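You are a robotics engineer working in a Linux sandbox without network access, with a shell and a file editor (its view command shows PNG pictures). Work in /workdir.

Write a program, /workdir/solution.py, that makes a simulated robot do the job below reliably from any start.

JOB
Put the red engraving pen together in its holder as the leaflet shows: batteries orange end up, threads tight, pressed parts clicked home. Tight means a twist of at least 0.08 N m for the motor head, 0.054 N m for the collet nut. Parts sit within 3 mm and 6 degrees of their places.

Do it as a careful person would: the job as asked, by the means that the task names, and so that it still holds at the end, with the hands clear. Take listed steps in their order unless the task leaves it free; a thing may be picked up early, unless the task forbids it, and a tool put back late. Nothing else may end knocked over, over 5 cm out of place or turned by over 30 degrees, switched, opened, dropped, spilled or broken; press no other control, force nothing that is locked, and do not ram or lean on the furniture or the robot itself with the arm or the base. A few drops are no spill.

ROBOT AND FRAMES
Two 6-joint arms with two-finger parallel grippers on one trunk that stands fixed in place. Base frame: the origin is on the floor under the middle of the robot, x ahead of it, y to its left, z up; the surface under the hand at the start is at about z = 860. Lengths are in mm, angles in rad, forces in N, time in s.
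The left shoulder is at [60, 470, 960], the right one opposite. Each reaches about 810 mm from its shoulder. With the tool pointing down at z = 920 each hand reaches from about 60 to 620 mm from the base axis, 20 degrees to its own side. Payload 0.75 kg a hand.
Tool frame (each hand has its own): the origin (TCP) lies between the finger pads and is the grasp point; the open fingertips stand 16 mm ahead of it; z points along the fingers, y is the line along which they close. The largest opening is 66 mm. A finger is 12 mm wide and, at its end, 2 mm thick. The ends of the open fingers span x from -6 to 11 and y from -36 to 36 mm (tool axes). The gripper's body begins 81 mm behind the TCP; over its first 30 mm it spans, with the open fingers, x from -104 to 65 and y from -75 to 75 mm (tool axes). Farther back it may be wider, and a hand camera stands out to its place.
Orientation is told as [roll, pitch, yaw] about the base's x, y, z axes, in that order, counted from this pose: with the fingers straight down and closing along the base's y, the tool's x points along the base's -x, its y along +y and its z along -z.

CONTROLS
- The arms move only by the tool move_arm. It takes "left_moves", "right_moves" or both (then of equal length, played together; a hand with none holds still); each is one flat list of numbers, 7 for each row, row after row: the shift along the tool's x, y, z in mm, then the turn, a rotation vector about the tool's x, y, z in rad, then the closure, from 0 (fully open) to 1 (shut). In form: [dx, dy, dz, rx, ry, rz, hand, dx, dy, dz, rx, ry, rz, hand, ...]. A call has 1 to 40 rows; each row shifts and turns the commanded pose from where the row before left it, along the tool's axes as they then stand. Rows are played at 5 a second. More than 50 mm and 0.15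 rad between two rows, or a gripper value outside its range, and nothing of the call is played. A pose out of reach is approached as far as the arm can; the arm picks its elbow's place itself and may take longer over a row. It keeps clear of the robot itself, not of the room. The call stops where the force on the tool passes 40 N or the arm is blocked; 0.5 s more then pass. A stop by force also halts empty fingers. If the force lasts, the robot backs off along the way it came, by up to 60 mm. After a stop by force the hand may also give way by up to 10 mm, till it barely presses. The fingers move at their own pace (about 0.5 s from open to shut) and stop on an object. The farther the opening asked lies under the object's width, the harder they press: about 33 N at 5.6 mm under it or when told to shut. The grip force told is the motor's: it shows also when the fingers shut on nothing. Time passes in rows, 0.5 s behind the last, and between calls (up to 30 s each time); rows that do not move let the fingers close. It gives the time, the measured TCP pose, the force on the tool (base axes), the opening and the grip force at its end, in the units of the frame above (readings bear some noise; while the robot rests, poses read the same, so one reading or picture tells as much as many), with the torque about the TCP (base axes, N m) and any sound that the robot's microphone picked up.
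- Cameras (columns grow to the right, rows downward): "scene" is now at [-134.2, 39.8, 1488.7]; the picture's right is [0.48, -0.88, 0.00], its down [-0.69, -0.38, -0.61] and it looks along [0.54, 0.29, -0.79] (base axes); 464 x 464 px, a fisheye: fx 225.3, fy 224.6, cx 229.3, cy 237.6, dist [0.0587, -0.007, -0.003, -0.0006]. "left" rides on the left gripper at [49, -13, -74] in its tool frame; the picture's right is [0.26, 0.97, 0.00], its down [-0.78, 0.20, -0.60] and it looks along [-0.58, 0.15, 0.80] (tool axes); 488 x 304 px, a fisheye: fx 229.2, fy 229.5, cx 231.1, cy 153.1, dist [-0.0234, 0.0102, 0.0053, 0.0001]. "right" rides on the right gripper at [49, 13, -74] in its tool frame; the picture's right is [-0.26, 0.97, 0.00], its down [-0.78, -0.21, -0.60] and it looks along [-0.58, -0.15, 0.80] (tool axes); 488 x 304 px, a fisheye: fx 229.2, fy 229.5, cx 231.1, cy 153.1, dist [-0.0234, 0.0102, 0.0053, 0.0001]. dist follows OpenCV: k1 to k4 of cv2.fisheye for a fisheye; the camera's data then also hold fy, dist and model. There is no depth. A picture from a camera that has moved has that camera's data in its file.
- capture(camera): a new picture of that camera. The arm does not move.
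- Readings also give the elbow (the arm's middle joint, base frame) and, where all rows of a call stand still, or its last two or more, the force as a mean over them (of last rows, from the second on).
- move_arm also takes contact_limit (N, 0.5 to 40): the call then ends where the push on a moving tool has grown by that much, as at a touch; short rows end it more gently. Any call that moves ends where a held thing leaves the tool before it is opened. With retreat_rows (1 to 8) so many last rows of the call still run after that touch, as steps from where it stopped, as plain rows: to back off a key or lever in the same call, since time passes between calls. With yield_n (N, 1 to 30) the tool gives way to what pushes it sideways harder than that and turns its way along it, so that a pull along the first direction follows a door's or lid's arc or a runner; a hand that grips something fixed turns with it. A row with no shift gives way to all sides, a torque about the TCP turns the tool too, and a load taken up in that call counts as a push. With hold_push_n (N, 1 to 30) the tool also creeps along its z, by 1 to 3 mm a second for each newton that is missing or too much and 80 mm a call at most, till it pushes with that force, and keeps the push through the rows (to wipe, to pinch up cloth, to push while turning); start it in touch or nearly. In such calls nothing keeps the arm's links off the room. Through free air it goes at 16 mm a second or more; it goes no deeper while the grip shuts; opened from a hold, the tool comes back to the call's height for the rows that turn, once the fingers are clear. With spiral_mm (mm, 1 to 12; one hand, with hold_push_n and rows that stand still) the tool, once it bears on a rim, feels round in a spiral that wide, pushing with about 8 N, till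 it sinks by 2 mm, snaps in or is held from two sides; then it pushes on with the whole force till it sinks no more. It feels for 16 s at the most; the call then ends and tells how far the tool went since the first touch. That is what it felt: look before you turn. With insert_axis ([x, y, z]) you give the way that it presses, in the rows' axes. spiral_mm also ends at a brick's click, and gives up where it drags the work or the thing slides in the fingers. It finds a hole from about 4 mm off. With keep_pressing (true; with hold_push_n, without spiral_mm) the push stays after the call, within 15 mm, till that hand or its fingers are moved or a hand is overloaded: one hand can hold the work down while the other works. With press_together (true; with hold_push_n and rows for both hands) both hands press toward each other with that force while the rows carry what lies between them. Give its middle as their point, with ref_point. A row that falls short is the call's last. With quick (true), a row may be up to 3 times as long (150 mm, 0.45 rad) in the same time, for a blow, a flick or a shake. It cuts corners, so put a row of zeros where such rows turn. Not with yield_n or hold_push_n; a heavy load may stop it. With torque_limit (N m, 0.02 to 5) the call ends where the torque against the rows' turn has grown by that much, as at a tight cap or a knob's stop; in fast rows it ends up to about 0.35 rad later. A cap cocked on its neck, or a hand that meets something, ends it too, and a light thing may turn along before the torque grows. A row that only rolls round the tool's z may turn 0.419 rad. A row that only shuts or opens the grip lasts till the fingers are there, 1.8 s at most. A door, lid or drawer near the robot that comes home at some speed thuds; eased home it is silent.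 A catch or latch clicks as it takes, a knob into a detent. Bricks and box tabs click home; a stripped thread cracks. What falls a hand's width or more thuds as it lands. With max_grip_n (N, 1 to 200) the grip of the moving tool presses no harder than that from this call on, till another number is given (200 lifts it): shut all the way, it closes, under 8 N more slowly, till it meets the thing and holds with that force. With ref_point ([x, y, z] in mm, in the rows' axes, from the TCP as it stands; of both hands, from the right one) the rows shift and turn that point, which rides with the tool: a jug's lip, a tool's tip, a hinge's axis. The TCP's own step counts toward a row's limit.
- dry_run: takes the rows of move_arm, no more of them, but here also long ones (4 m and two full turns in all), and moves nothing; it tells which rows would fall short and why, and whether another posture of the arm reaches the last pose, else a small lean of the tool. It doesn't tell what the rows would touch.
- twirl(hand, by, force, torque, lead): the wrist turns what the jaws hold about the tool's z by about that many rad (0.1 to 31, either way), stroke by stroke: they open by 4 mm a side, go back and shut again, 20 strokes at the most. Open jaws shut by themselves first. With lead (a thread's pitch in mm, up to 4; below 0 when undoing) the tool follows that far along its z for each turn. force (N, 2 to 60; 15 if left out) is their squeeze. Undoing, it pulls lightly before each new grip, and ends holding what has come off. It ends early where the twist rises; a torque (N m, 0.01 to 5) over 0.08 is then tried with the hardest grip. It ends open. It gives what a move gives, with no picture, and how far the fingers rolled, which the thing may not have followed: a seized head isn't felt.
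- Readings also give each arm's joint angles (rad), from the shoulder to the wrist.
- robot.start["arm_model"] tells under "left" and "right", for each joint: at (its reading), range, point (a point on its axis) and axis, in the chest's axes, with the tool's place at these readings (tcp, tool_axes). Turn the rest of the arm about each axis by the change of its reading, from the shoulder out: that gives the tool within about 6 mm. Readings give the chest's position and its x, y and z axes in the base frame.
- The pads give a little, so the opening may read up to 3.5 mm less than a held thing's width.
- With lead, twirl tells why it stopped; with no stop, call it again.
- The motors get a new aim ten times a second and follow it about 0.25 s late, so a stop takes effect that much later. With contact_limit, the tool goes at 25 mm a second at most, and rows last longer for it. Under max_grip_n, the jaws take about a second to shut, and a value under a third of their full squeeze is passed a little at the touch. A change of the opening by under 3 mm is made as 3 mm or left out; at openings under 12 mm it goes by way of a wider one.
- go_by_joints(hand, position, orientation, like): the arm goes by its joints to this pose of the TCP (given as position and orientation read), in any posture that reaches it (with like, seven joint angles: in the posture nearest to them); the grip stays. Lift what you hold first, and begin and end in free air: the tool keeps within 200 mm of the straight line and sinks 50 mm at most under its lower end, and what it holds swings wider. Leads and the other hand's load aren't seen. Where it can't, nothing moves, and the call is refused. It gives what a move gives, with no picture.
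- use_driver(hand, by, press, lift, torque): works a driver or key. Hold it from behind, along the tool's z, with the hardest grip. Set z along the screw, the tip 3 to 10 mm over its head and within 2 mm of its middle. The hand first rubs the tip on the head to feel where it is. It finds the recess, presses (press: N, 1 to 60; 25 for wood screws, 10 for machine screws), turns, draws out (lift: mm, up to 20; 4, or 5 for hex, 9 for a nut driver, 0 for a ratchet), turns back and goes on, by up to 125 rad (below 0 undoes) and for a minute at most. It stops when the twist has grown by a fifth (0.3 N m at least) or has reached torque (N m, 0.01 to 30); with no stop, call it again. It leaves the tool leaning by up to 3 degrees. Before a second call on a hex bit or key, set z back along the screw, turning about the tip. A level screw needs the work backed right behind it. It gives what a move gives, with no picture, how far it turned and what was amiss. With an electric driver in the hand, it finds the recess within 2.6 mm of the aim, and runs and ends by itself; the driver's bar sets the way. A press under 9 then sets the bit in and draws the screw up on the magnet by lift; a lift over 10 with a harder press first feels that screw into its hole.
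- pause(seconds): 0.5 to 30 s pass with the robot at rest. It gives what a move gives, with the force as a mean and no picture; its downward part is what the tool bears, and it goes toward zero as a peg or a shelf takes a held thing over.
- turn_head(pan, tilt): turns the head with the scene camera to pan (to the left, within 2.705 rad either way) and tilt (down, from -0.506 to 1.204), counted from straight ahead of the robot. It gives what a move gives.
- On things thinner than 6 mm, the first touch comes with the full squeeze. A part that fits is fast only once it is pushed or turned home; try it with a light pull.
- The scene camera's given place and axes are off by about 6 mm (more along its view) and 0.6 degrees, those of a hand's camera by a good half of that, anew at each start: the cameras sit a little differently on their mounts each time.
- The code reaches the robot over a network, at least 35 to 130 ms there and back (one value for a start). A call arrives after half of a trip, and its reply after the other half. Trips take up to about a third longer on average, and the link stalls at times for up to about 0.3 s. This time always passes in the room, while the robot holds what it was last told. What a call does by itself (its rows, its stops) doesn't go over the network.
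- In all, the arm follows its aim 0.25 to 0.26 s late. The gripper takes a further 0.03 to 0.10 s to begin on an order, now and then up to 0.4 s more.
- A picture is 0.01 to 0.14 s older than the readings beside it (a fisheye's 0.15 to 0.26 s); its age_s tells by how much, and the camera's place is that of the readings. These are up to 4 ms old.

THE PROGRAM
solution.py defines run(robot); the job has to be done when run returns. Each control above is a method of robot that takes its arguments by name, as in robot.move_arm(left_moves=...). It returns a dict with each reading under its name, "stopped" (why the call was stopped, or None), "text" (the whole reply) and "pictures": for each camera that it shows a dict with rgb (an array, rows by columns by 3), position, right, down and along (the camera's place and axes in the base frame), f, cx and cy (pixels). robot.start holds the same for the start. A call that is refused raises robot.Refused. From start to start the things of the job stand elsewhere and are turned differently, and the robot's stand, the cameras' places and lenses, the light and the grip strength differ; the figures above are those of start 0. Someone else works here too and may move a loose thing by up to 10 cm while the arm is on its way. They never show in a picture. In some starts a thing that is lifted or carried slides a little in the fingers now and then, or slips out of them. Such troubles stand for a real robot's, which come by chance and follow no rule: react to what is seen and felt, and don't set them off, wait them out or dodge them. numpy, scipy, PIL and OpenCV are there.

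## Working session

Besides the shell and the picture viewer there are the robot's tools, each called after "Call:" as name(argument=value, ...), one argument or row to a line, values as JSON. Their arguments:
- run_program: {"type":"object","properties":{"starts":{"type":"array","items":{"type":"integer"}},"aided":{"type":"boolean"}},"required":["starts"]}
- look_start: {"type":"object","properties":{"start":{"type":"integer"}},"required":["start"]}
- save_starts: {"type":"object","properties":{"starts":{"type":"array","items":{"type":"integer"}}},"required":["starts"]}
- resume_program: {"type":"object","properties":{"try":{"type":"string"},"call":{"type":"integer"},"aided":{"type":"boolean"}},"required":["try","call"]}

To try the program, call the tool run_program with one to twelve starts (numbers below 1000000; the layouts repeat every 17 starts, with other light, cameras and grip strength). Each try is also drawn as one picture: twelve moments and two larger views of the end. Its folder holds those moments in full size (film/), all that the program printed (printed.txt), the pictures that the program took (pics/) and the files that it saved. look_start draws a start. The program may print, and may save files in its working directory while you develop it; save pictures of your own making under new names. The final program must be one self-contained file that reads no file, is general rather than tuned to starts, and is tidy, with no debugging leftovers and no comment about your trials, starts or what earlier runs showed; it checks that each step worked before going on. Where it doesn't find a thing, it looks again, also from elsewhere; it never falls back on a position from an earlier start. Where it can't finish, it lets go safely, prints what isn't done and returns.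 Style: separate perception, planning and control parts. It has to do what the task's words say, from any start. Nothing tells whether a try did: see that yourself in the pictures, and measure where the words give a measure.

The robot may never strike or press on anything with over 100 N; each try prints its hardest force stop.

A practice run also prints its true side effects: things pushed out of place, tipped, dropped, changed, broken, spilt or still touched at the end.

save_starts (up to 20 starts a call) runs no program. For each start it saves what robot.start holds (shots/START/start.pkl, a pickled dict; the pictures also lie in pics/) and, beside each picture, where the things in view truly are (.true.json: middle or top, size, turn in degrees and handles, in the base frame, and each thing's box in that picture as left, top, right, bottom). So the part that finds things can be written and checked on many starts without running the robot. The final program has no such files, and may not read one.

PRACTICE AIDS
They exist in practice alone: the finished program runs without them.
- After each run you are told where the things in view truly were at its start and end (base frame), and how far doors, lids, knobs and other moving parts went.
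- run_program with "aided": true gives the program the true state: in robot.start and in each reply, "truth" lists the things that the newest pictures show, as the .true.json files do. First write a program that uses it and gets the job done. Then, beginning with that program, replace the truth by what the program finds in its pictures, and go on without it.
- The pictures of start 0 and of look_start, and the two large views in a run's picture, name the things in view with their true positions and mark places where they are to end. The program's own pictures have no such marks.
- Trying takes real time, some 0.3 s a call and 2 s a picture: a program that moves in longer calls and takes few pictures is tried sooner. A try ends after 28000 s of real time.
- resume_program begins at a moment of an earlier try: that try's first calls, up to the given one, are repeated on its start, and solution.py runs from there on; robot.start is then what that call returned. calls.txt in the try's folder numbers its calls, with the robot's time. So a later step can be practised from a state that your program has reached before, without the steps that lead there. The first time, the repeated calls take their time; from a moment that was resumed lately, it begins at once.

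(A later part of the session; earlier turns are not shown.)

```bash
cd /workdir && wc -l solution.py && ls | head -50 && grep -n "pickle\|truth\|open(" solution.py | head
```

```text
2164 solution.py
__pycache__
dev
mk
old
pics
pr
ps
pt
runs
shots
solution.py
start0
tmp
tools
```

Call:
run_program(
  starts=[164,165,166,167,168,169,170,171,172,173,174,175],
)

```text
start 164: the program ran to its end; ended at 1355 s after 946 calls; force stops 0; side effects: none; picture: runs/075_start164/film.png
truly, at the start (base frame, mm): battery barrel middle [483.0, 184.0, 917.0], turned -90.0 degrees; battery middle [483.0, 239.0, 891.0], turned -90.0 degrees; battery middle [428.0, 239.0, 891.0], turned -90.0 degrees; rubber grip sleeve middle [435.0, -41.0, 883.0], turned -43.0 degrees; motor head middle [480.0, -2.0, 902.0], turned -90.0 degrees; nose ring middle [375.0, 145.0, 873.0], turned -90.0 degrees; collet nut middle [371.0, 202.0, 877.0], turned -90.0 degrees; clear guard cap middle [554.0, -67.0, 870.0], turned -118.0 degrees; pen parts board middle [435.0, 90.0, 872.0], turned -90.0 degrees; assembly holder middle [455.0, 90.0, 890.0], turned -90.0 degrees; polishing cloth middle [435.0, 396.0, 861.0], its own corners [[336.0, 503.0, 861.0], [325.0, 309.0, 861.0], [522.0, 296.0, 862.0], [533.0, 490.0, 862.0]], 100% lying open; engraving pen leaflet middle [430.0, -366.0, 993.0], turned -94.0 degrees; leaf stencil middle [630.0, 185.0, 860.0], turned -92.0 degrees; heart stencil middle [630.0, -85.0, 860.0], turned -94.0 degrees; silver polish tin lid middle [605.0, 400.0, 879.0], turned -90.0 degrees; top left drawer unit drawer middle [553.0, 185.0, 744.0], slid to 0.0 (shut 0.0, open 475.0)
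truly, at the end (base frame, mm): battery barrel middle [455.0, 90.0, 929.0], turned -95.0 degrees; rubber grip sleeve middle [455.0, 90.0, 997.0], turned 5.0 degrees; motor head middle [455.0, 90.0, 1000.0], turned -137.0 degrees; nose ring middle [455.0, 90.0, 1016.0], turned -104.0 degrees; collet nut middle [455.0, 90.0, 1029.0], turned -67.0 degrees; clear guard cap middle [455.0, 90.0, 1043.0], turned 91.0 degrees; engraving pen leaflet middle [430.0, -366.0, 993.0], turned -94.0 degrees; polishing cloth middle [435.0, 396.0, 861.0], its own corners [[336.0, 503.0, 861.0], [325.0, 309.0, 861.0], [522.0, 296.0, 862.0], [533.0, 490.0, 862.0]], 100% lying open; pen parts board middle [435.0, 90.0, 872.0], turned -90.0 degrees; assembly holder middle [456.0, 90.0, 890.0], turned -93.0 degrees; silver polish tin lid middle [605.0, 400.0, 879.0], turned -90.0 degrees; silver polish tin middle [605.0, 400.0, 870.0], turned -90.0 degrees
truly, parts that move: top left drawer unit drawer slides from 0 (shut) to 475 (open) mm: 0 at the start, 0 to 0 on the way, 0 at the end; second left drawer unit drawer slides from 0 (shut) to 475 (open) mm: 0 at the start, 0 to 0 on the way, 0 at the end
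The barrel is in place.
The first battery is in place.
The second battery is in place.
The motor head is in place.
The sleeve is in place.
The nose ring is in place and has clicked.
The burr is in place and has clicked.
The collet nut is in place.
The cap is in place and has clicked.

start 165: the program ran to its end; ended at 1331 s after 896 calls; force stops 0; side effects: none; picture: runs/075_start165/film.png
truly, at the start (base frame, mm): battery barrel middle [433.0, 184.0, 917.0], turned -90.0 degrees; battery middle [433.0, 239.0, 891.0], turned -90.0 degrees; battery middle [378.0, 239.0, 891.0], turned -90.0 degrees; rubber grip sleeve middle [459.0, -76.0, 883.0], turned 148.0 degrees; motor head middle [430.0, -2.0, 902.0], turned -90.0 degrees; nose ring middle [325.0, 145.0, 873.0], turned -90.0 degrees; collet nut middle [321.0, 202.0, 877.0], turned -90.0 degrees; clear guard cap middle [306.0, -81.0, 878.0], turned 45.0 degrees; assembly holder middle [405.0, 90.0, 890.0], turned -90.0 degrees; pen parts board middle [385.0, 90.0, 872.0], turned -90.0 degrees; engraving pen leaflet middle [364.0, -347.0, 993.0], turned -90.0 degrees; polishing cloth middle [385.0, 396.0, 861.0], its own corners [[286.0, 503.0, 861.0], [275.0, 309.0, 861.0], [472.0, 296.0, 862.0], [483.0, 490.0, 862.0]], 100% lying open; heart stencil middle [580.0, -85.0, 860.0], turned -94.0 degrees; leaf stencil middle [580.0, 185.0, 860.0], turned -92.0 degrees; diamond stencil middle [585.0, 50.0, 860.0], turned -88.0 degrees; star stencil middle [585.0, -220.0, 860.0], turned -87.0 degrees
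truly, at the end (base frame, mm): battery barrel middle [405.0, 90.0, 929.0], turned 179.0 degrees; rubber grip sleeve middle [406.0, 90.0, 997.0], turned 164.0 degrees; motor head middle [405.0, 90.0, 1000.0], turned -61.0 degrees; nose ring middle [405.0, 90.0, 1016.0], turned -88.0 degrees; yellow-banded burr middle [405.0, 90.0, 1041.0], turned -112.0 degrees; collet nut middle [405.0, 90.0, 1029.0], turned -80.0 degrees; clear guard cap middle [405.0, 90.0, 1043.0], turned 146.0 degrees; engraving pen leaflet middle [364.0, -347.0, 993.0], turned -90.0 degrees; polishing cloth middle [385.0, 396.0, 861.0], its own corners [[286.0, 503.0, 861.0], [275.0, 309.0, 861.0], [472.0, 296.0, 862.0], [483.0, 490.0, 862.0]], 100% lying open; pen parts board middle [385.0, 90.0, 872.0], turned -90.0 degrees; assembly holder middle [405.0, 90.0, 890.0], turned -90.0 degrees; silver polish tin lid middle [555.0, 400.0, 879.0], turned -90.0 degrees; slate coaster middle [568.0, -390.0, 862.0], turned -92.0 degrees; star stencil middle [585.0, -220.0, 860.0], turned -87.0 degrees; leaf stencil middle [580.0, 185.0, 860.0], turned -92.0 degrees
truly, parts that move: top left drawer unit drawer slides from 0 (shut) to 475 (open) mm: 0 at the start, 0 to 0 on the way, 0 at the end; second left drawer unit drawer slides from 0 (shut) to 475 (open) mm: 0 at the start, 0 to 0 on the way, 0 at the end
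The barrel is in place.
The first battery is in place.
The second battery is in place.
The motor head is in place.
The sleeve is in place.
The nose ring is in place and has clicked.
The burr is in place and has clicked.
The collet nut is in place.
The cap is in place and has clicked.

start 166: the program ran to its end; ended at 1184 s after 864 calls; force stops 0; side effects: none; picture: runs/075_start166/film.png
truly, at the start (base frame, mm): battery barrel middle [383.0, 34.0, 917.0], turned -90.0 degrees; battery middle [383.0, 89.0, 891.0], turned -90.0 degrees; battery middle [328.0, 89.0, 891.0], turned -90.0 degrees; rubber grip sleeve middle [456.0, -201.0, 872.0], turned 97.0 degrees; motor head middle [380.0, -152.0, 902.0], turned -90.0 degrees; nose ring middle [275.0, -5.0, 873.0], turned -90.0 degrees; yellow-banded burr middle [295.0, -152.0, 893.0], turned -90.0 degrees; collet nut middle [271.0, 52.0, 877.0], turned -90.0 degrees; clear guard cap middle [321.0, -233.0, 878.0], turned -53.0 degrees; assembly holder middle [355.0, -60.0, 890.0], turned -90.0 degrees; pen parts board middle [335.0, -60.0, 872.0], turned -90.0 degrees; engraving pen leaflet middle [322.0, -509.0, 993.0], turned -90.0 degrees; heart stencil middle [530.0, -235.0, 860.0], turned -94.0 degrees; polishing cloth middle [335.0, 246.0, 861.0], its own corners [[236.0, 353.0, 861.0], [225.0, 159.0, 861.0], [422.0, 146.0, 862.0], [433.0, 340.0, 862.0]], 100% lying open; star stencil middle [535.0, -370.0, 860.0], turned -87.0 degrees; leaf stencil middle [530.0, 35.0, 860.0], turned -92.0 degrees
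truly, at the end (base frame, mm): battery barrel middle [355.0, -60.0, 929.0], turned -95.0 degrees; rubber grip sleeve middle [355.0, -60.0, 997.0], turned 21.0 degrees; motor head middle [355.0, -60.0, 1000.0], turned -54.0 degrees; nose ring middle [355.0, -60.0, 1016.0], turned -95.0 degrees; collet nut middle [355.0, -60.0, 1029.0], turned -112.0 degrees; clear guard cap middle [355.0, -60.0, 1043.0], turned -16.0 degrees; polishing cloth middle [335.0, 246.0, 861.0], its own corners [[236.0, 353.0, 861.0], [225.0, 159.0, 861.0], [422.0, 146.0, 862.0], [433.0, 340.0, 862.0]], 100% lying open; engraving pen leaflet middle [322.0, -509.0, 993.0], turned -90.0 degrees; assembly holder middle [355.0, -61.0, 890.0], turned -92.0 degrees; silver polish tin lid middle [505.0, 250.0, 879.0], turned -90.0 degrees; silver polish tin middle [505.0, 250.0, 870.0], turned -90.0 degrees; pen parts board middle [335.0, -60.0, 872.0], turned -90.0 degrees; heart stencil middle [530.0, -235.0, 860.0], turned -94.0 degrees; star stencil middle [535.0, -370.0, 860.0], turned -87.0 degrees; slate coaster middle [518.0, -540.0, 862.0], turned -92.0 degrees; diamond stencil middle [535.0, -100.0, 860.0], turned -88.0 degrees
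truly, parts that move: top left drawer unit drawer slides from 0 (shut) to 475 (open) mm: 0 at the start, 0 to 0 on the way, 0 at the end; second left drawer unit drawer slides from 0 (shut) to 475 (open) mm: 0 at the start, 0 to 0 on the way, 0 at the end
The barrel is in place.
The first battery is in place.
The second battery is in place.
The motor head is in place.
The sleeve is in place.
The nose ring is in place and has clicked.
The burr is in place and has clicked.
The collet nut is in place.
The cap is in place and has clicked.

start 167: the program ran to its end; ended at 1391 s after 938 calls; force stops 0; side effects: none; picture: runs/075_start167/film.png
truly, at the start (base frame, mm): battery barrel middle [433.0, 134.0, 917.0], turned -90.0 degrees; battery middle [433.0, 189.0, 891.0], turned -90.0 degrees; battery middle [378.0, 189.0, 891.0], turned -90.0 degrees; rubber grip sleeve middle [316.0, -91.0, 883.0], turned 90.0 degrees; motor head middle [430.0, -52.0, 902.0], turned -90.0 degrees; nose ring middle [325.0, 95.0, 873.0], turned -90.0 degrees; yellow-banded burr middle [345.0, -52.0, 893.0], turned -90.0 degrees; collet nut middle [321.0, 152.0, 877.0], turned -90.0 degrees; clear guard cap middle [302.0, -131.0, 879.0], turned -97.0 degrees; pen parts board middle [385.0, 40.0, 872.0], turned -90.0 degrees; assembly holder middle [405.0, 40.0, 890.0], turned -90.0 degrees; polishing cloth middle [385.0, 346.0, 861.0], its own corners [[286.0, 453.0, 861.0], [275.0, 259.0, 861.0], [472.0, 246.0, 862.0], [483.0, 440.0, 862.0]], 100% lying open; engraving pen leaflet middle [387.0, -384.0, 993.0], turned -90.0 degrees; leaf stencil middle [580.0, 135.0, 860.0], turned -92.0 degrees; silver polish tin lid middle [555.0, 350.0, 879.0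], turned -90.0 degrees; heart stencil middle [580.0, -135.0, 860.0], turned -94.0 degrees
truly, at the end (base frame, mm): battery barrel middle [406.0, 41.0, 929.0], turned -94.0 degrees; rubber grip sleeve middle [406.0, 41.0, 997.0], turned 153.0 degrees; motor head middle [406.0, 41.0, 1000.0], turned -57.0 degrees; nose ring middle [406.0, 41.0, 1016.0], turned -117.0 degrees; yellow-banded burr middle [406.0, 41.0, 1041.0], turned -107.0 degrees; collet nut middle [406.0, 41.0, 1029.0], turned -83.0 degrees; clear guard cap middle [406.0, 41.0, 1043.0], turned 92.0 degrees; engraving pen leaflet middle [387.0, -384.0, 993.0], turned -90.0 degrees; polishing cloth middle [385.0, 346.0, 861.0], its own corners [[286.0, 453.0, 861.0], [275.0, 259.0, 861.0], [472.0, 246.0, 862.0], [483.0, 440.0, 862.0]], 100% lying open; pen parts board middle [385.0, 40.0, 872.0], turned -90.0 degrees; assembly holder middle [406.0, 41.0, 890.0], turned -93.0 degrees; silver polish tin lid middle [555.0, 350.0, 879.0], turned -90.0 degrees; silver polish tin middle [555.0, 350.0, 870.0], turned -90.0 degrees; star stencil middle [585.0, -270.0, 860.0], turned -87.0 degrees; slate coaster middle [568.0, -440.0, 862.0], turned -92.0 degrees; leaf stencil middle [580.0, 135.0, 860.0], turned -92.0 degrees
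truly, parts that move: top left drawer unit drawer slides from 0 (shut) to 475 (open) mm: 0 at the start, 0 to 0 on the way, 0 at the end; second left drawer unit drawer slides from 0 (shut) to 475 (open) mm: 0 at the start, 0 to 0 on the way, 0 at the end
The barrel is in place.
The first battery is in place.
The second battery is in place.
The motor head is in place.
Trouble with the sleeve: the sleeve has shifted in the fingers.
The sleeve is in place.
The nose ring is in place and has clicked.
The burr is in place and has clicked.
The collet nut is in place.
The cap is in place and has clicked.

start 168: the program ran to its end; ended at 1429 s after 1018 calls; force stops 0; side effects: none; picture: runs/075_start168/film.png
truly, at the start (base frame, mm): battery barrel middle [483.0, 84.0, 917.0], turned -90.0 degrees; battery middle [483.0, 139.0, 891.0], turned -90.0 degrees; battery middle [428.0, 139.0, 891.0], turned -90.0 degrees; rubber grip sleeve middle [351.0, -168.0, 883.0], turned -92.0 degrees; motor head middle [480.0, -102.0, 902.0], turned -90.0 degrees; nose ring middle [375.0, 45.0, 873.0], turned -90.0 degrees; collet nut middle [371.0, 102.0, 877.0], turned -90.0 degrees; clear guard cap middle [313.0, -177.0, 870.0], turned -117.0 degrees; assembly holder middle [455.0, -10.0, 890.0], turned -90.0 degrees; pen parts board middle [435.0, -10.0, 872.0], turned -90.0 degrees; engraving pen leaflet middle [425.0, -461.0, 993.0], turned -86.0 degrees; polishing cloth middle [435.0, 296.0, 861.0], its own corners [[336.0, 403.0, 861.0], [325.0, 209.0, 861.0], [522.0, 196.0, 862.0], [533.0, 390.0, 862.0]], 100% lying open; heart stencil middle [630.0, -185.0, 860.0], turned -94.0 degrees; diamond stencil middle [635.0, -50.0, 860.0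], turned -88.0 degrees; star stencil middle [635.0, -320.0, 860.0], turned -87.0 degrees; leaf stencil middle [630.0, 85.0, 860.0], turned -92.0 degrees
truly, at the end (base frame, mm): battery barrel middle [455.0, -10.0, 929.0], turned 177.0 degrees; rubber grip sleeve middle [455.0, -10.0, 997.0], turned -88.0 degrees; motor head middle [455.0, -10.0, 1000.0], turned -65.0 degrees; nose ring middle [455.0, -10.0, 1016.0], turned -93.0 degrees; yellow-banded burr middle [455.0, -10.0, 1041.0], turned -94.0 degrees; collet nut middle [455.0, -10.0, 1029.0], turned -124.0 degrees; clear guard cap middle [455.0, -10.0, 1043.0], turned -105.0 degrees; engraving pen leaflet middle [425.0, -461.0, 993.0], turned -86.0 degrees; polishing cloth middle [435.0, 296.0, 861.0], its own corners [[336.0, 403.0, 861.0], [325.0, 209.0, 861.0], [522.0, 196.0, 862.0], [533.0, 390.0, 862.0]], 100% lying open; assembly holder middle [455.0, -10.0, 890.0], turned -91.0 degrees; pen parts board middle [435.0, -10.0, 872.0], turned -90.0 degrees; silver polish tin lid middle [605.0, 300.0, 879.0], turned -90.0 degrees; silver polish tin middle [605.0, 300.0, 870.0], turned -90.0 degrees
truly, parts that move: top left drawer unit drawer slides from 0 (shut) to 475 (open) mm: 0 at the start, 0 to 0 on the way, 0 at the end; second left drawer unit drawer slides from 0 (shut) to 475 (open) mm: 0 at the start, 0 to 0 on the way, 0 at the end
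The barrel is in place.
The first battery is in place.
The second battery is in place.
The motor head is in place.
The sleeve is in place.
The nose ring is in place and has clicked.
The burr is in place and has clicked.
The collet nut is in place.
Trouble with the cap: the cap does not go on.
The cap is in place and has clicked.

start 169: the program ran to its end; ended at 1317 s after 889 calls; force stops 0; side effects: none; picture: runs/075_start169/film.png
truly, at the start (base frame, mm): battery barrel middle [433.0, 84.0, 917.0], turned -90.0 degrees; battery middle [433.0, 139.0, 891.0], turned -90.0 degrees; battery middle [378.0, 139.0, 891.0], turned -90.0 degrees; rubber grip sleeve middle [268.0, -189.0, 872.0], turned 106.0 degrees; motor head middle [430.0, -102.0, 902.0], turned -90.0 degrees; nose ring middle [325.0, 45.0, 873.0], turned -90.0 degrees; yellow-banded burr middle [345.0, -102.0, 893.0], turned -90.0 degrees; collet nut middle [321.0, 102.0, 877.0], turned -90.0 degrees; clear guard cap middle [302.0, -141.0, 879.0], turned -89.0 degrees; pen parts board middle [385.0, -10.0, 872.0], turned -90.0 degrees; assembly holder middle [405.0, -10.0, 890.0], turned -90.0 degrees; polishing cloth middle [385.0, 296.0, 861.0], its own corners [[286.0, 403.0, 861.0], [275.0, 209.0, 861.0], [472.0, 196.0, 862.0], [483.0, 390.0, 862.0]], 100% lying open; engraving pen leaflet middle [387.0, -430.0, 993.0], turned -91.0 degrees; heart stencil middle [580.0, -185.0, 860.0], turned -94.0 degrees; diamond stencil middle [585.0, -50.0, 860.0], turned -88.0 degrees; star stencil middle [585.0, -320.0, 860.0], turned -87.0 degrees
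truly, at the end (base frame, mm): battery barrel middle [406.0, -9.0, 929.0], turned 174.0 degrees; rubber grip sleeve middle [407.0, -9.0, 997.0], turned -139.0 degrees; motor head middle [406.0, -9.0, 1000.0], turned -68.0 degrees; nose ring middle [406.0, -9.0, 1016.0], turned -88.0 degrees; yellow-banded burr middle [406.0, -9.0, 1041.0], turned -99.0 degrees; collet nut middle [406.0, -9.0, 1029.0], turned -134.0 degrees; clear guard cap middle [406.0, -9.0, 1043.0], turned 112.0 degrees; engraving pen leaflet middle [387.0, -430.0, 993.0], turned -91.0 degrees; polishing cloth middle [385.0, 296.0, 861.0], its own corners [[286.0, 403.0, 861.0], [275.0, 209.0, 861.0], [472.0, 196.0, 862.0], [483.0, 390.0, 862.0]], 100% lying open; silver polish tin lid middle [555.0, 300.0, 879.0], turned -90.0 degrees; silver polish tin middle [555.0, 300.0, 870.0], turned -90.0 degrees; pen parts board middle [385.0, -10.0, 872.0], turned -90.0 degrees; assembly holder middle [406.0, -9.0, 890.0], turned -94.0 degrees; star stencil middle [585.0, -320.0, 860.0], turned -87.0 degrees; heart stencil middle [580.0, -185.0, 860.0], turned -94.0 degrees; slate coaster middle [568.0, -490.0, 862.0], turned -92.0 degrees
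truly, parts that move: top left drawer unit drawer slides from 0 (shut) to 475 (open) mm: 0 at the start, 0 to 0 on the way, 0 at the end; second left drawer unit drawer slides from 0 (shut) to 475 (open) mm: 0 at the start, 0 to 0 on the way, 0 at the end
The barrel is in place.
The first battery is in place.
The second battery is in place.
The motor head is in place.
The sleeve is in place.
The nose ring is in place and has clicked.
The burr is in place and has clicked.
The collet nut is in place.
The cap is in place and has clicked.

start 170: the program ran to its end; ended at 1465 s after 975 calls; force stops 0; side effects: none; picture: runs/075_start170/film.png
truly, at the start (base frame, mm): battery barrel middle [383.0, 134.0, 917.0], turned -90.0 degrees; battery middle [383.0, 189.0, 891.0], turned -90.0 degrees; battery middle [328.0, 189.0, 891.0], turned -90.0 degrees; rubber grip sleeve middle [441.0, -130.0, 874.0], turned 178.0 degrees; motor head middle [380.0, -52.0, 902.0], turned -90.0 degrees; nose ring middle [275.0, 95.0, 873.0], turned -90.0 degrees; yellow-banded burr middle [295.0, -52.0, 893.0], turned -90.0 degrees; collet nut middle [271.0, 152.0, 877.0], turned -90.0 degrees; clear guard cap middle [248.0, -95.0, 879.0], turned -172.0 degrees; assembly holder middle [355.0, 40.0, 890.0], turned -90.0 degrees; pen parts board middle [335.0, 40.0, 872.0], turned -90.0 degrees; polishing cloth middle [335.0, 346.0, 861.0], its own corners [[236.0, 453.0, 861.0], [225.0, 259.0, 861.0], [422.0, 246.0, 862.0], [433.0, 440.0, 862.0]], 100% lying open; leaf stencil middle [530.0, 135.0, 860.0], turned -92.0 degrees; engraving pen leaflet middle [320.0, -372.0, 993.0], turned -91.0 degrees; silver polish tin lid middle [505.0, 350.0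, 879.0], turned -90.0 degrees; heart stencil middle [530.0, -135.0, 860.0], turned -94.0 degrees
truly, at the end (base frame, mm): battery barrel middle [355.0, 41.0, 929.0], turned -94.0 degrees; rubber grip sleeve middle [355.0, 41.0, 997.0], turned -87.0 degrees; motor head middle [355.0, 41.0, 1000.0], turned -46.0 degrees; nose ring middle [355.0, 41.0, 1016.0], turned -91.0 degrees; collet nut middle [355.0, 41.0, 1029.0], turned -83.0 degrees; clear guard cap middle [355.0, 41.0, 1043.0], turned -123.0 degrees; engraving pen leaflet middle [320.0, -372.0, 993.0], turned -91.0 degrees; polishing cloth middle [335.0, 346.0, 861.0], its own corners [[236.0, 453.0, 861.0], [225.0, 259.0, 861.0], [422.0, 246.0, 862.0], [433.0, 440.0, 862.0]], 100% lying open; pen parts board middle [335.0, 40.0, 872.0], turned -90.0 degrees; silver polish tin lid middle [505.0, 350.0, 879.0], turned -90.0 degrees; assembly holder middle [355.0, 41.0, 890.0], turned -92.0 degrees; star stencil middle [535.0, -270.0, 860.0], turned -87.0 degrees; slate coaster middle [518.0, -440.0, 862.0], turned -92.0 degrees; leaf stencil middle [530.0, 135.0, 860.0], turned -92.0 degrees; heart stencil middle [530.0, -135.0, 860.0], turned -94.0 degrees; top left drawer unit drawer middle [453.0, 135.0, 744.0], slid to 0.0 (shut 0.0, open 475.0)
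truly, parts that move: top left drawer unit drawer slides from 0 (shut) to 475 (open) mm: 0 at the start, 0 to 0 on the way, 0 at the end; second left drawer unit drawer slides from 0 (shut) to 475 (open) mm: 0 at the start, 0 to 0 on the way, 0 at the end
The barrel is in place.
The first battery is in place.
The second battery is in place.
The motor head is in place.
The sleeve is in place.
The nose ring is in place and has clicked.
The burr is in place and has clicked.
The collet nut is in place.
The cap is in place and has clicked.

start 171: the program ran to its end; ended at 1235 s after 877 calls; force stops 0; side effects: none; picture: runs/075_start171/film.png
truly, at the start (base frame, mm): battery barrel middle [483.0, 84.0, 917.0], turned -90.0 degrees; battery middle [483.0, 139.0, 891.0], turned -90.0 degrees; battery middle [428.0, 139.0, 891.0], turned -90.0 degrees; rubber grip sleeve middle [438.0, -166.0, 883.0], turned 30.0 degrees; motor head middle [480.0, -102.0, 902.0], turned -90.0 degrees; nose ring middle [375.0, 45.0, 873.0], turned -90.0 degrees; collet nut middle [371.0, 102.0, 877.0], turned -90.0 degrees; clear guard cap middle [322.0, -226.0, 870.0], turned 78.0 degrees; engraving pen leaflet middle [443.0, -425.0, 993.0], turned -90.0 degrees; pen parts board middle [435.0, -10.0, 872.0], turned -90.0 degrees; assembly holder middle [455.0, -10.0, 890.0], turned -90.0 degrees; polishing cloth middle [435.0, 296.0, 861.0], its own corners [[336.0, 403.0, 861.0], [325.0, 209.0, 861.0], [522.0, 196.0, 862.0], [533.0, 390.0, 862.0]], 100% lying open; heart stencil middle [630.0, -185.0, 860.0], turned -94.0 degrees; diamond stencil middle [635.0, -50.0, 860.0], turned -88.0 degrees; leaf stencil middle [630.0, 85.0, 860.0], turned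 -92.0 degrees; top left drawer unit drawer middle [553.0, 85.0, 744.0], slid to 0.0 (shut 0.0, open 475.0)
truly, at the end (base frame, mm): battery barrel middle [454.0, -10.0, 929.0], turned 177.0 degrees; rubber grip sleeve middle [455.0, -10.0, 997.0], turned 112.0 degrees; motor head middle [455.0, -10.0, 1000.0], turned -52.0 degrees; nose ring middle [455.0, -10.0, 1016.0], turned -66.0 degrees; collet nut middle [455.0, -10.0, 1029.0], turned -83.0 degrees; clear guard cap middle [455.0, -10.0, 1043.0], turned -178.0 degrees; engraving pen leaflet middle [443.0, -425.0, 993.0], turned -90.0 degrees; polishing cloth middle [435.0, 296.0, 861.0], its own corners [[336.0, 403.0, 861.0], [325.0, 209.0, 861.0], [522.0, 196.0, 862.0], [533.0, 390.0, 862.0]], 100% lying open; assembly holder middle [455.0, -10.0, 890.0], turned -92.0 degrees; pen parts board middle [435.0, -10.0, 872.0], turned -90.0 degrees; silver polish tin lid middle [605.0, 300.0, 879.0], turned -90.0 degrees; silver polish tin middle [605.0, 300.0, 870.0], turned -90.0 degrees
truly, parts that move: top left drawer unit drawer slides from 0 (shut) to 475 (open) mm: 0 at the start, 0 to 0 on the way, 0 at the end; second left drawer unit drawer slides from 0 (shut) to 475 (open) mm: 0 at the start, 0 to 0 on the way, 0 at the end
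The barrel is in place.
The first battery is in place.
The second battery is in place.
The motor head is in place.
The sleeve is in place.
The nose ring is in place and has clicked.
The burr is in place and has clicked.
The collet nut is in place.
Trouble with the cap: the right hand is held down.
Trouble with the cap: the right hand is held down.
The cap is in place and has clicked.

start 172: the program ran to its end; ended at 1410 s after 926 calls; force stops 0; side effects: none; picture: runs/075_start172/film.png
truly, at the start (base frame, mm): battery barrel middle [383.0, 84.0, 917.0], turned -90.0 degrees; battery middle [383.0, 139.0, 891.0], turned -90.0 degrees; battery middle [328.0, 139.0, 891.0], turned -90.0 degrees; rubber grip sleeve middle [358.0, -163.0, 883.0], turned 168.0 degrees; motor head middle [380.0, -102.0, 902.0], turned -90.0 degrees; nose ring middle [275.0, 45.0, 873.0], turned -90.0 degrees; yellow-banded burr middle [295.0, -102.0, 893.0], turned -90.0 degrees; collet nut middle [271.0, 102.0, 877.0], turned -90.0 degrees; clear guard cap middle [214.0, -155.0, 870.0], turned -163.0 degrees; assembly holder middle [355.0, -10.0, 890.0], turned -90.0 degrees; pen parts board middle [335.0, -10.0, 872.0], turned -90.0 degrees; polishing cloth middle [335.0, 296.0, 861.0], its own corners [[236.0, 403.0, 861.0], [225.0, 209.0, 861.0], [422.0, 196.0, 862.0], [433.0, 390.0, 862.0]], 100% lying open; engraving pen leaflet middle [343.0, -415.0, 993.0], turned -89.0 degrees; heart stencil middle [530.0, -185.0, 860.0], turned -94.0 degrees; diamond stencil middle [535.0, -50.0, 860.0], turned -88.0 degrees; leaf stencil middle [530.0, 85.0, 860.0], turned -92.0 degrees
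truly, at the end (base frame, mm): battery barrel middle [355.0, -10.0, 929.0], turned -93.0 degrees; rubber grip sleeve middle [355.0, -11.0, 997.0], turned -77.0 degrees; motor head middle [355.0, -10.0, 1000.0], turned -43.0 degrees; nose ring middle [355.0, -10.0, 1016.0], turned -89.0 degrees; collet nut middle [355.0, -10.0, 1029.0], turned -103.0 degrees; clear guard cap middle [355.0, -10.0, 1043.0], turned -15.0 degrees; engraving pen leaflet middle [343.0, -415.0, 993.0], turned -89.0 degrees; polishing cloth middle [335.0, 296.0, 861.0], its own corners [[236.0, 403.0, 861.0], [225.0, 209.0, 861.0], [422.0, 196.0, 862.0], [433.0, 390.0, 862.0]], 100% lying open; silver polish tin lid middle [505.0, 300.0, 879.0], turned -90.0 degrees; silver polish tin middle [505.0, 300.0, 870.0], turned -90.0 degrees; pen parts board middle [335.0, -10.0, 872.0], turned -90.0 degrees; star stencil middle [535.0, -320.0, 860.0], turned -87.0 degrees; assembly holder middle [355.0, -10.0, 890.0], turned -90.0 degrees; heart stencil middle [530.0, -185.0, 860.0], turned -94.0 degrees; slate coaster middle [518.0, -490.0, 862.0], turned -92.0 degrees; leaf stencil middle [530.0, 85.0, 860.0], turned -92.0 degrees
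truly, parts that move: top left drawer unit drawer slides from 0 (shut) to 475 (open) mm: 0 at the start, 0 to 0 on the way, 0 at the end; second left drawer unit drawer slides from 0 (shut) to 475 (open) mm: 0 at the start, 0 to 0 on the way, 0 at the end
The barrel is in place.
The first battery is in place.
The second battery is in place.
The motor head is in place.
The sleeve is in place.
The nose ring is in place and has clicked.
The burr is in place and has clicked.
The collet nut is in place.
The cap is in place and has clicked.

start 173: the program ran to its end; ended at 1321 s after 934 calls; force stops 0; side effects: none; picture: runs/075_start173/film.png
truly, at the start (base frame, mm): battery barrel middle [483.0, 134.0, 917.0], turned -90.0 degrees; battery middle [483.0, 189.0, 891.0], turned -90.0 degrees; battery middle [428.0, 189.0, 891.0], turned -90.0 degrees; rubber grip sleeve middle [357.0, -128.0, 883.0], turned 121.0 degrees; motor head middle [480.0, -52.0, 902.0], turned -90.0 degrees; nose ring middle [375.0, 95.0, 873.0], turned -90.0 degrees; collet nut middle [371.0, 152.0, 877.0], turned -90.0 degrees; clear guard cap middle [443.0, -98.0, 879.0], turned 99.0 degrees; pen parts board middle [435.0, 40.0, 872.0], turned -90.0 degrees; assembly holder middle [455.0, 40.0, 890.0], turned -90.0 degrees; polishing cloth middle [435.0, 346.0, 861.0], its own corners [[336.0, 453.0, 861.0], [325.0, 259.0, 861.0], [522.0, 246.0, 862.0], [533.0, 440.0, 862.0]], 100% lying open; engraving pen leaflet middle [449.0, -411.0, 993.0], turned -90.0 degrees; heart stencil middle [630.0, -135.0, 860.0], turned -94.0 degrees; leaf stencil middle [630.0, 135.0, 860.0], turned -92.0 degrees; diamond stencil middle [635.0, 0.0, 860.0], turned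 -88.0 degrees; top left drawer unit drawer middle [553.0, 135.0, 744.0], slid to 0.0 (shut 0.0, open 475.0)
truly, at the end (base frame, mm): battery barrel middle [455.0, 40.0, 929.0], turned -93.0 degrees; rubber grip sleeve middle [455.0, 40.0, 997.0], turned 153.0 degrees; motor head middle [455.0, 40.0, 1000.0], turned -65.0 degrees; nose ring middle [455.0, 40.0, 1016.0], turned -111.0 degrees; yellow-banded burr middle [455.0, 40.0, 1041.0], turned -94.0 degrees; collet nut middle [455.0, 40.0, 1029.0], turned -156.0 degrees; clear guard cap middle [455.0, 40.0, 1043.0], turned -131.0 degrees; engraving pen leaflet middle [449.0, -411.0, 993.0], turned -90.0 degrees; polishing cloth middle [435.0, 346.0, 861.0], its own corners [[336.0, 453.0, 861.0], [325.0, 259.0, 861.0], [522.0, 246.0, 862.0], [533.0, 440.0, 862.0]], 100% lying open; pen parts board middle [435.0, 40.0, 872.0], turned -90.0 degrees; assembly holder middle [455.0, 40.0, 890.0], turned -91.0 degrees
truly, parts that move: top left drawer unit drawer slides from 0 (shut) to 475 (open) mm: 0 at the start, 0 to 0 on the way, 0 at the end; second left drawer unit drawer slides from 0 (shut) to 475 (open) mm: 0 at the start, 0 to 0 on the way, 0 at the end
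The barrel is in place.
The first battery is in place.
The second battery is in place.
Trouble with the motor head: something seems to have been moved.
The motor head is in place.
The sleeve is in place.
The nose ring is in place and has clicked.
The burr is in place and has clicked.
The collet nut is in place.
The cap is in place and has clicked.

start 174: the program ran to its end; ended at 1281 s after 844 calls; force stops 0; side effects: none; picture: runs/075_start174/film.png
truly, at the start (base frame, mm): battery barrel middle [383.0, 34.0, 917.0], turned -90.0 degrees; battery middle [383.0, 89.0, 891.0], turned -90.0 degrees; battery middle [328.0, 89.0, 891.0], turned -90.0 degrees; rubber grip sleeve middle [454.0, -198.0, 874.0], turned 161.0 degrees; motor head middle [380.0, -152.0, 902.0], turned -90.0 degrees; nose ring middle [275.0, -5.0, 873.0], turned -90.0 degrees; yellow-banded burr middle [295.0, -152.0, 893.0], turned -90.0 degrees; collet nut middle [271.0, 52.0, 877.0], turned -90.0 degrees; clear guard cap middle [205.0, -236.0, 869.0], turned 58.0 degrees; assembly holder middle [355.0, -60.0, 890.0], turned -90.0 degrees; pen parts board middle [335.0, -60.0, 872.0], turned -90.0 degrees; engraving pen leaflet middle [335.0, -470.0, 993.0], turned -93.0 degrees; heart stencil middle [530.0, -235.0, 860.0], turned -94.0 degrees; polishing cloth middle [335.0, 246.0, 861.0], its own corners [[236.0, 353.0, 861.0], [225.0, 159.0, 861.0], [422.0, 146.0, 862.0], [433.0, 340.0, 862.0]], 100% lying open; diamond stencil middle [535.0, -100.0, 860.0], turned -88.0 degrees; star stencil middle [535.0, -370.0, 860.0], turned -87.0 degrees
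truly, at the end (base frame, mm): battery barrel middle [355.0, -58.0, 929.0], turned -95.0 degrees; rubber grip sleeve middle [355.0, -58.0, 997.0], turned -130.0 degrees; motor head middle [355.0, -58.0, 1000.0], turned -55.0 degrees; nose ring middle [355.0, -58.0, 1016.0], turned -85.0 degrees; yellow-banded burr middle [355.0, -58.0, 1041.0], turned -106.0 degrees; collet nut middle [355.0, -58.0, 1029.0], turned -97.0 degrees; clear guard cap middle [355.0, -58.0, 1043.0], turned 151.0 degrees; engraving pen leaflet middle [335.0, -470.0, 993.0], turned -93.0 degrees; polishing cloth middle [335.0, 246.0, 861.0], its own corners [[236.0, 353.0, 861.0], [225.0, 159.0, 861.0], [422.0, 146.0, 862.0], [433.0, 340.0, 862.0]], 100% lying open; assembly holder middle [354.0, -58.0, 890.0], turned -93.0 degrees; silver polish tin lid middle [505.0, 250.0, 879.0], turned -90.0 degrees; silver polish tin middle [505.0, 250.0, 870.0], turned -90.0 degrees; pen parts board middle [335.0, -60.0, 872.0], turned -90.0 degrees; heart stencil middle [530.0, -235.0, 860.0], turned -94.0 degrees; star stencil middle [535.0, -370.0, 860.0], turned -87.0 degrees; slate coaster middle [518.0, -540.0, 862.0], turned -92.0 degrees
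truly, parts that move: top left drawer unit drawer slides from 0 (shut) to 475 (open) mm: 0 at the start, 0 to 0 on the way, 0 at the end; second left drawer unit drawer slides from 0 (shut) to 475 (open) mm: 0 at the start, 0 to 0 on the way, 0 at the end
The barrel is in place.
The first battery is in place.
The second battery is in place.
The motor head is in place.
The sleeve is in place.
The nose ring is in place and has clicked.
The burr is in place and has clicked.
The collet nut is in place.
The cap is in place and has clicked.

start 175: the program ran to its end; ended at 1270 s after 834 calls; force stops 0; side effects: none; picture: runs/075_start175/film.png
truly, at the start (base frame, mm): battery barrel middle [483.0, -16.0, 917.0], turned -90.0 degrees; battery middle [483.0, 39.0, 891.0], turned -90.0 degrees; battery middle [428.0, 39.0, 891.0], turned -90.0 degrees; rubber grip sleeve middle [459.0, -286.0, 883.0], turned 96.0 degrees; motor head middle [480.0, -202.0, 902.0], turned -90.0 degrees; nose ring middle [375.0, -55.0, 873.0], turned -90.0 degrees; yellow-banded burr middle [395.0, -202.0, 893.0], turned -90.0 degrees; collet nut middle [371.0, 2.0, 877.0], turned -90.0 degrees; clear guard cap middle [372.0, -244.0, 879.0], turned 178.0 degrees; engraving pen leaflet middle [443.0, -559.0, 993.0], turned -91.0 degrees; pen parts board middle [435.0, -110.0, 872.0], turned -90.0 degrees; assembly holder middle [455.0, -110.0, 890.0], turned -90.0 degrees; polishing cloth middle [435.0, 196.0, 861.0], its own corners [[336.0, 303.0, 861.0], [325.0, 109.0, 861.0], [522.0, 96.0, 862.0], [533.0, 290.0, 862.0]], 100% lying open; heart stencil middle [630.0, -285.0, 860.0], turned -94.0 degrees; star stencil middle [635.0, -420.0, 860.0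], turned -87.0 degrees; diamond stencil middle [635.0, -150.0, 860.0], turned -88.0 degrees
truly, at the end (base frame, mm): battery barrel middle [454.0, -109.0, 929.0], turned 174.0 degrees; rubber grip sleeve middle [455.0, -109.0, 997.0], turned -141.0 degrees; motor head middle [454.0, -109.0, 1000.0], turned -65.0 degrees; nose ring middle [454.0, -109.0, 1016.0], turned -86.0 degrees; collet nut middle [454.0, -109.0, 1029.0], turned -83.0 degrees; clear guard cap middle [454.0, -109.0, 1043.0], turned -112.0 degrees; polishing cloth middle [435.0, 196.0, 861.0], its own corners [[336.0, 303.0, 861.0], [325.0, 109.0, 861.0], [522.0, 96.0, 862.0], [533.0, 290.0, 862.0]], 100% lying open; engraving pen leaflet middle [443.0, -559.0, 993.0], turned -91.0 degrees; assembly holder middle [454.0, -109.0, 890.0], turned -94.0 degrees; pen parts board middle [435.0, -110.0, 872.0], turned -90.0 degrees; silver polish tin lid middle [605.0, 200.0, 879.0], turned -90.0 degrees; silver polish tin middle [605.0, 200.0, 870.0], turned -90.0 degrees
truly, parts that move: top left drawer unit drawer slides from 0 (shut) to 475 (open) mm: 0 at the start, 0 to 0 on the way, 0 at the end; second left drawer unit drawer slides from 0 (shut) to 475 (open) mm: 0 at the start, 0 to 0 on the way, 0 at the end
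The barrel is in place.
The first battery is in place.
The second battery is in place.
The motor head is in place.
The sleeve is in place.
The nose ring is in place and has clicked.
The burr is in place and has clicked.
The collet nut is in place.
The cap is in place and has clicked.
```

```bash
cd /workdir && cp solution.py old/solution_075.py && ls runs/075_start171 && cat runs/075_start171/printed.txt && grep -n "" runs/075_start171/calls.txt | tail -150 | cut -c1-170
```

```text
calls.txt
film
film.png
pics
printed.txt
solution.py
The barrel is in place.
The first battery is in place.
The second battery is in place.
The motor head is in place.
The sleeve is in place.
The nose ring is in place and has clicked.
The burr is in place and has clicked.
The collet nut is in place.
Trouble with the cap: the right hand is held down.
Trouble with the cap: the right hand is held down.
The cap is in place and has clicked.
728:728 1019.0 s move_arm
729:729 1020.0 s pause
730:730 1020.1 s capture
731:731 1022.1 s move_arm
732:732 1026.1 s move_arm
733:733 1027.0 s move_arm
734:734 1031.0 s move_arm
735:735 1032.1 s pause
736:736 1032.1 s capture
737:737 1033.9 s move_arm
738:738 1037.9 s move_arm
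739:739 1038.8 s move_arm
740:740 1042.9 s move_arm
741:741 1044.1 s pause
742:742 1044.2 s capture
743:743 1046.0 s move_arm
744:744 1050.0 s move_arm
745:745 1050.9 s move_arm
746:746 1054.9 s move_arm
747:747 1056.0 s pause
748:748 1056.0 s capture
749:749 1057.9 s move_arm
750:750 1061.8 s move_arm
751:751 1062.8 s move_arm
752:752 1066.8 s move_arm
753:753 1067.8 s pause
754:754 1067.9 s capture
755:755 1069.7 s move_arm
756:756 1073.7 s move_arm
757:757 1074.7 s move_arm
758:758 1078.6 s move_arm
759:759 1079.7 s pause
760:760 1079.8 s capture
761:761 1081.6 s move_arm
762:762 1085.6 s move_arm
763:763 1086.5 s move_arm
764:764 1090.5 s move_arm
765:765 1091.6 s pause
766:766 1091.6 s capture
767:767 1093.8 s move_arm
768:768 1097.7 s move_arm
769:769 1098.7 s move_arm
770:770 1102.6 s move_arm
771:771 1103.7 s pause
772:772 1103.7 s capture
773:773 1105.7 s move_arm
774:774 1109.6 s move_arm
775:775 1110.6 s move_arm
776:776 1114.5 s move_arm
777:777 1115.6 s pause
778:778 1115.7 s capture
779:779 1117.2 s move_arm
780:780 1118.5 s move_arm
781:781 1119.5 s move_arm
782:782 1120.9 s move_arm
783:783 1121.9 s pause
784:784 1122.0 s capture
785:785 1124.3 s move_arm
786:786 1126.0 s move_arm
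787:787 1127.0 s move_arm
788:788 1128.1 s pause
789:789 1128.1 s capture
790:790 1128.2 s capture
791:791 1132.0 s go_by_joints
792:792 1132.9 s move_arm
793:793 1134.7 s move_arm
794:794 1135.7 s pause
795:795 1135.8 s capture
796:796 1137.8 s move_arm
797:797 1140.1 s move_arm
798:798 1142.5 s move_arm
799:799 1143.5 s move_arm
800:800 1144.4 s move_arm
801:801 1145.4 s move_arm
802:802 1146.3 s move_arm
803:803 1147.3 s move_arm
804:804 1148.3 s pause
805:805 1148.4 s capture
806:806 1150.5 s move_arm
807:807 1152.2 s move_arm
808:808 1153.7 s go_by_joints
809:809 1154.7 s go_by_joints
810:810 1155.8 s go_by_joints
811:811 1157.3 s go_by_joints
812:812 1159.7 s go_by_joints
813:813 1160.6 s go_by_joints
814:814 1161.5 s go_by_joints
815:815 1162.4 s go_by_joints
816:816 1163.3 s go_by_joints
817:817 1164.2 s go_by_joints
818:818 1165.3 s go_by_joints
819:819 1166.2 s go_by_joints
820:820 1167.2 s go_by_joints
821:821 1169.4 s go_by_joints
822:822 1170.4 s go_by_joints
823:823 1171.4 s go_by_joints
824:824 1172.5 s pause
825:825 1172.5 s capture
826:826 1172.6 s capture
827:827 1175.2 s move_arm
828:828 1176.3 s pause
829:829 1176.3 s capture
830:830 1176.4 s capture
831:831 1179.7 s move_arm
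832:832 1182.0 s move_arm
833:833 1184.4 s move_arm
834:834 1185.4 s move_arm
835:835 1186.3 s move_arm
836:836 1187.3 s move_arm
837:837 1188.2 s move_arm
838:838 1189.4 s move_arm
839:839 1190.4 s move_arm
840:840 1191.3 s move_arm
841:841 1192.3 s move_arm
842:842 1193.2 s move_arm
843:843 1194.2 s move_arm
844:844 1195.2 s pause
845:845 1195.3 s capture
846:846 1195.4 s capture
847:847 1198.9 s move_arm
848:848 1201.3 s move_arm
849:849 1202.2 s move_arm
850:850 1203.2 s move_arm
851:851 1204.2 s move_arm
852:852 1205.1 s move_arm
853:853 1206.1 s move_arm
854:854 1207.1 s move_arm
855:855 1208.0 s move_arm
856:856 1209.0 s move_arm
857:857 1210.3 s move_arm
858:858 1211.7 s move_arm
859:859 1212.4 s move_arm
860:860 1213.4 s move_arm
861:861 1215.1 s move_arm
862:862 1216.5 s move_arm
863:863 1217.2 s move_arm
864:864 1218.2 s move_arm
865:865 1219.9 s move_arm
866:866 1221.3 s move_arm
867:867 1222.1 s move_arm
868:868 1223.0 s move_arm
869:869 1224.8 s move_arm
870:870 1226.6 s move_arm
871:871 1227.7 s pause
872:872 1227.7 s capture
873:873 1227.8 s capture
874:874 1230.7 s go_by_joints
875:875 1231.6 s go_by_joints
876:876 1232.9 s go_by_joints
877:877 1235.1 s go_by_joints
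```

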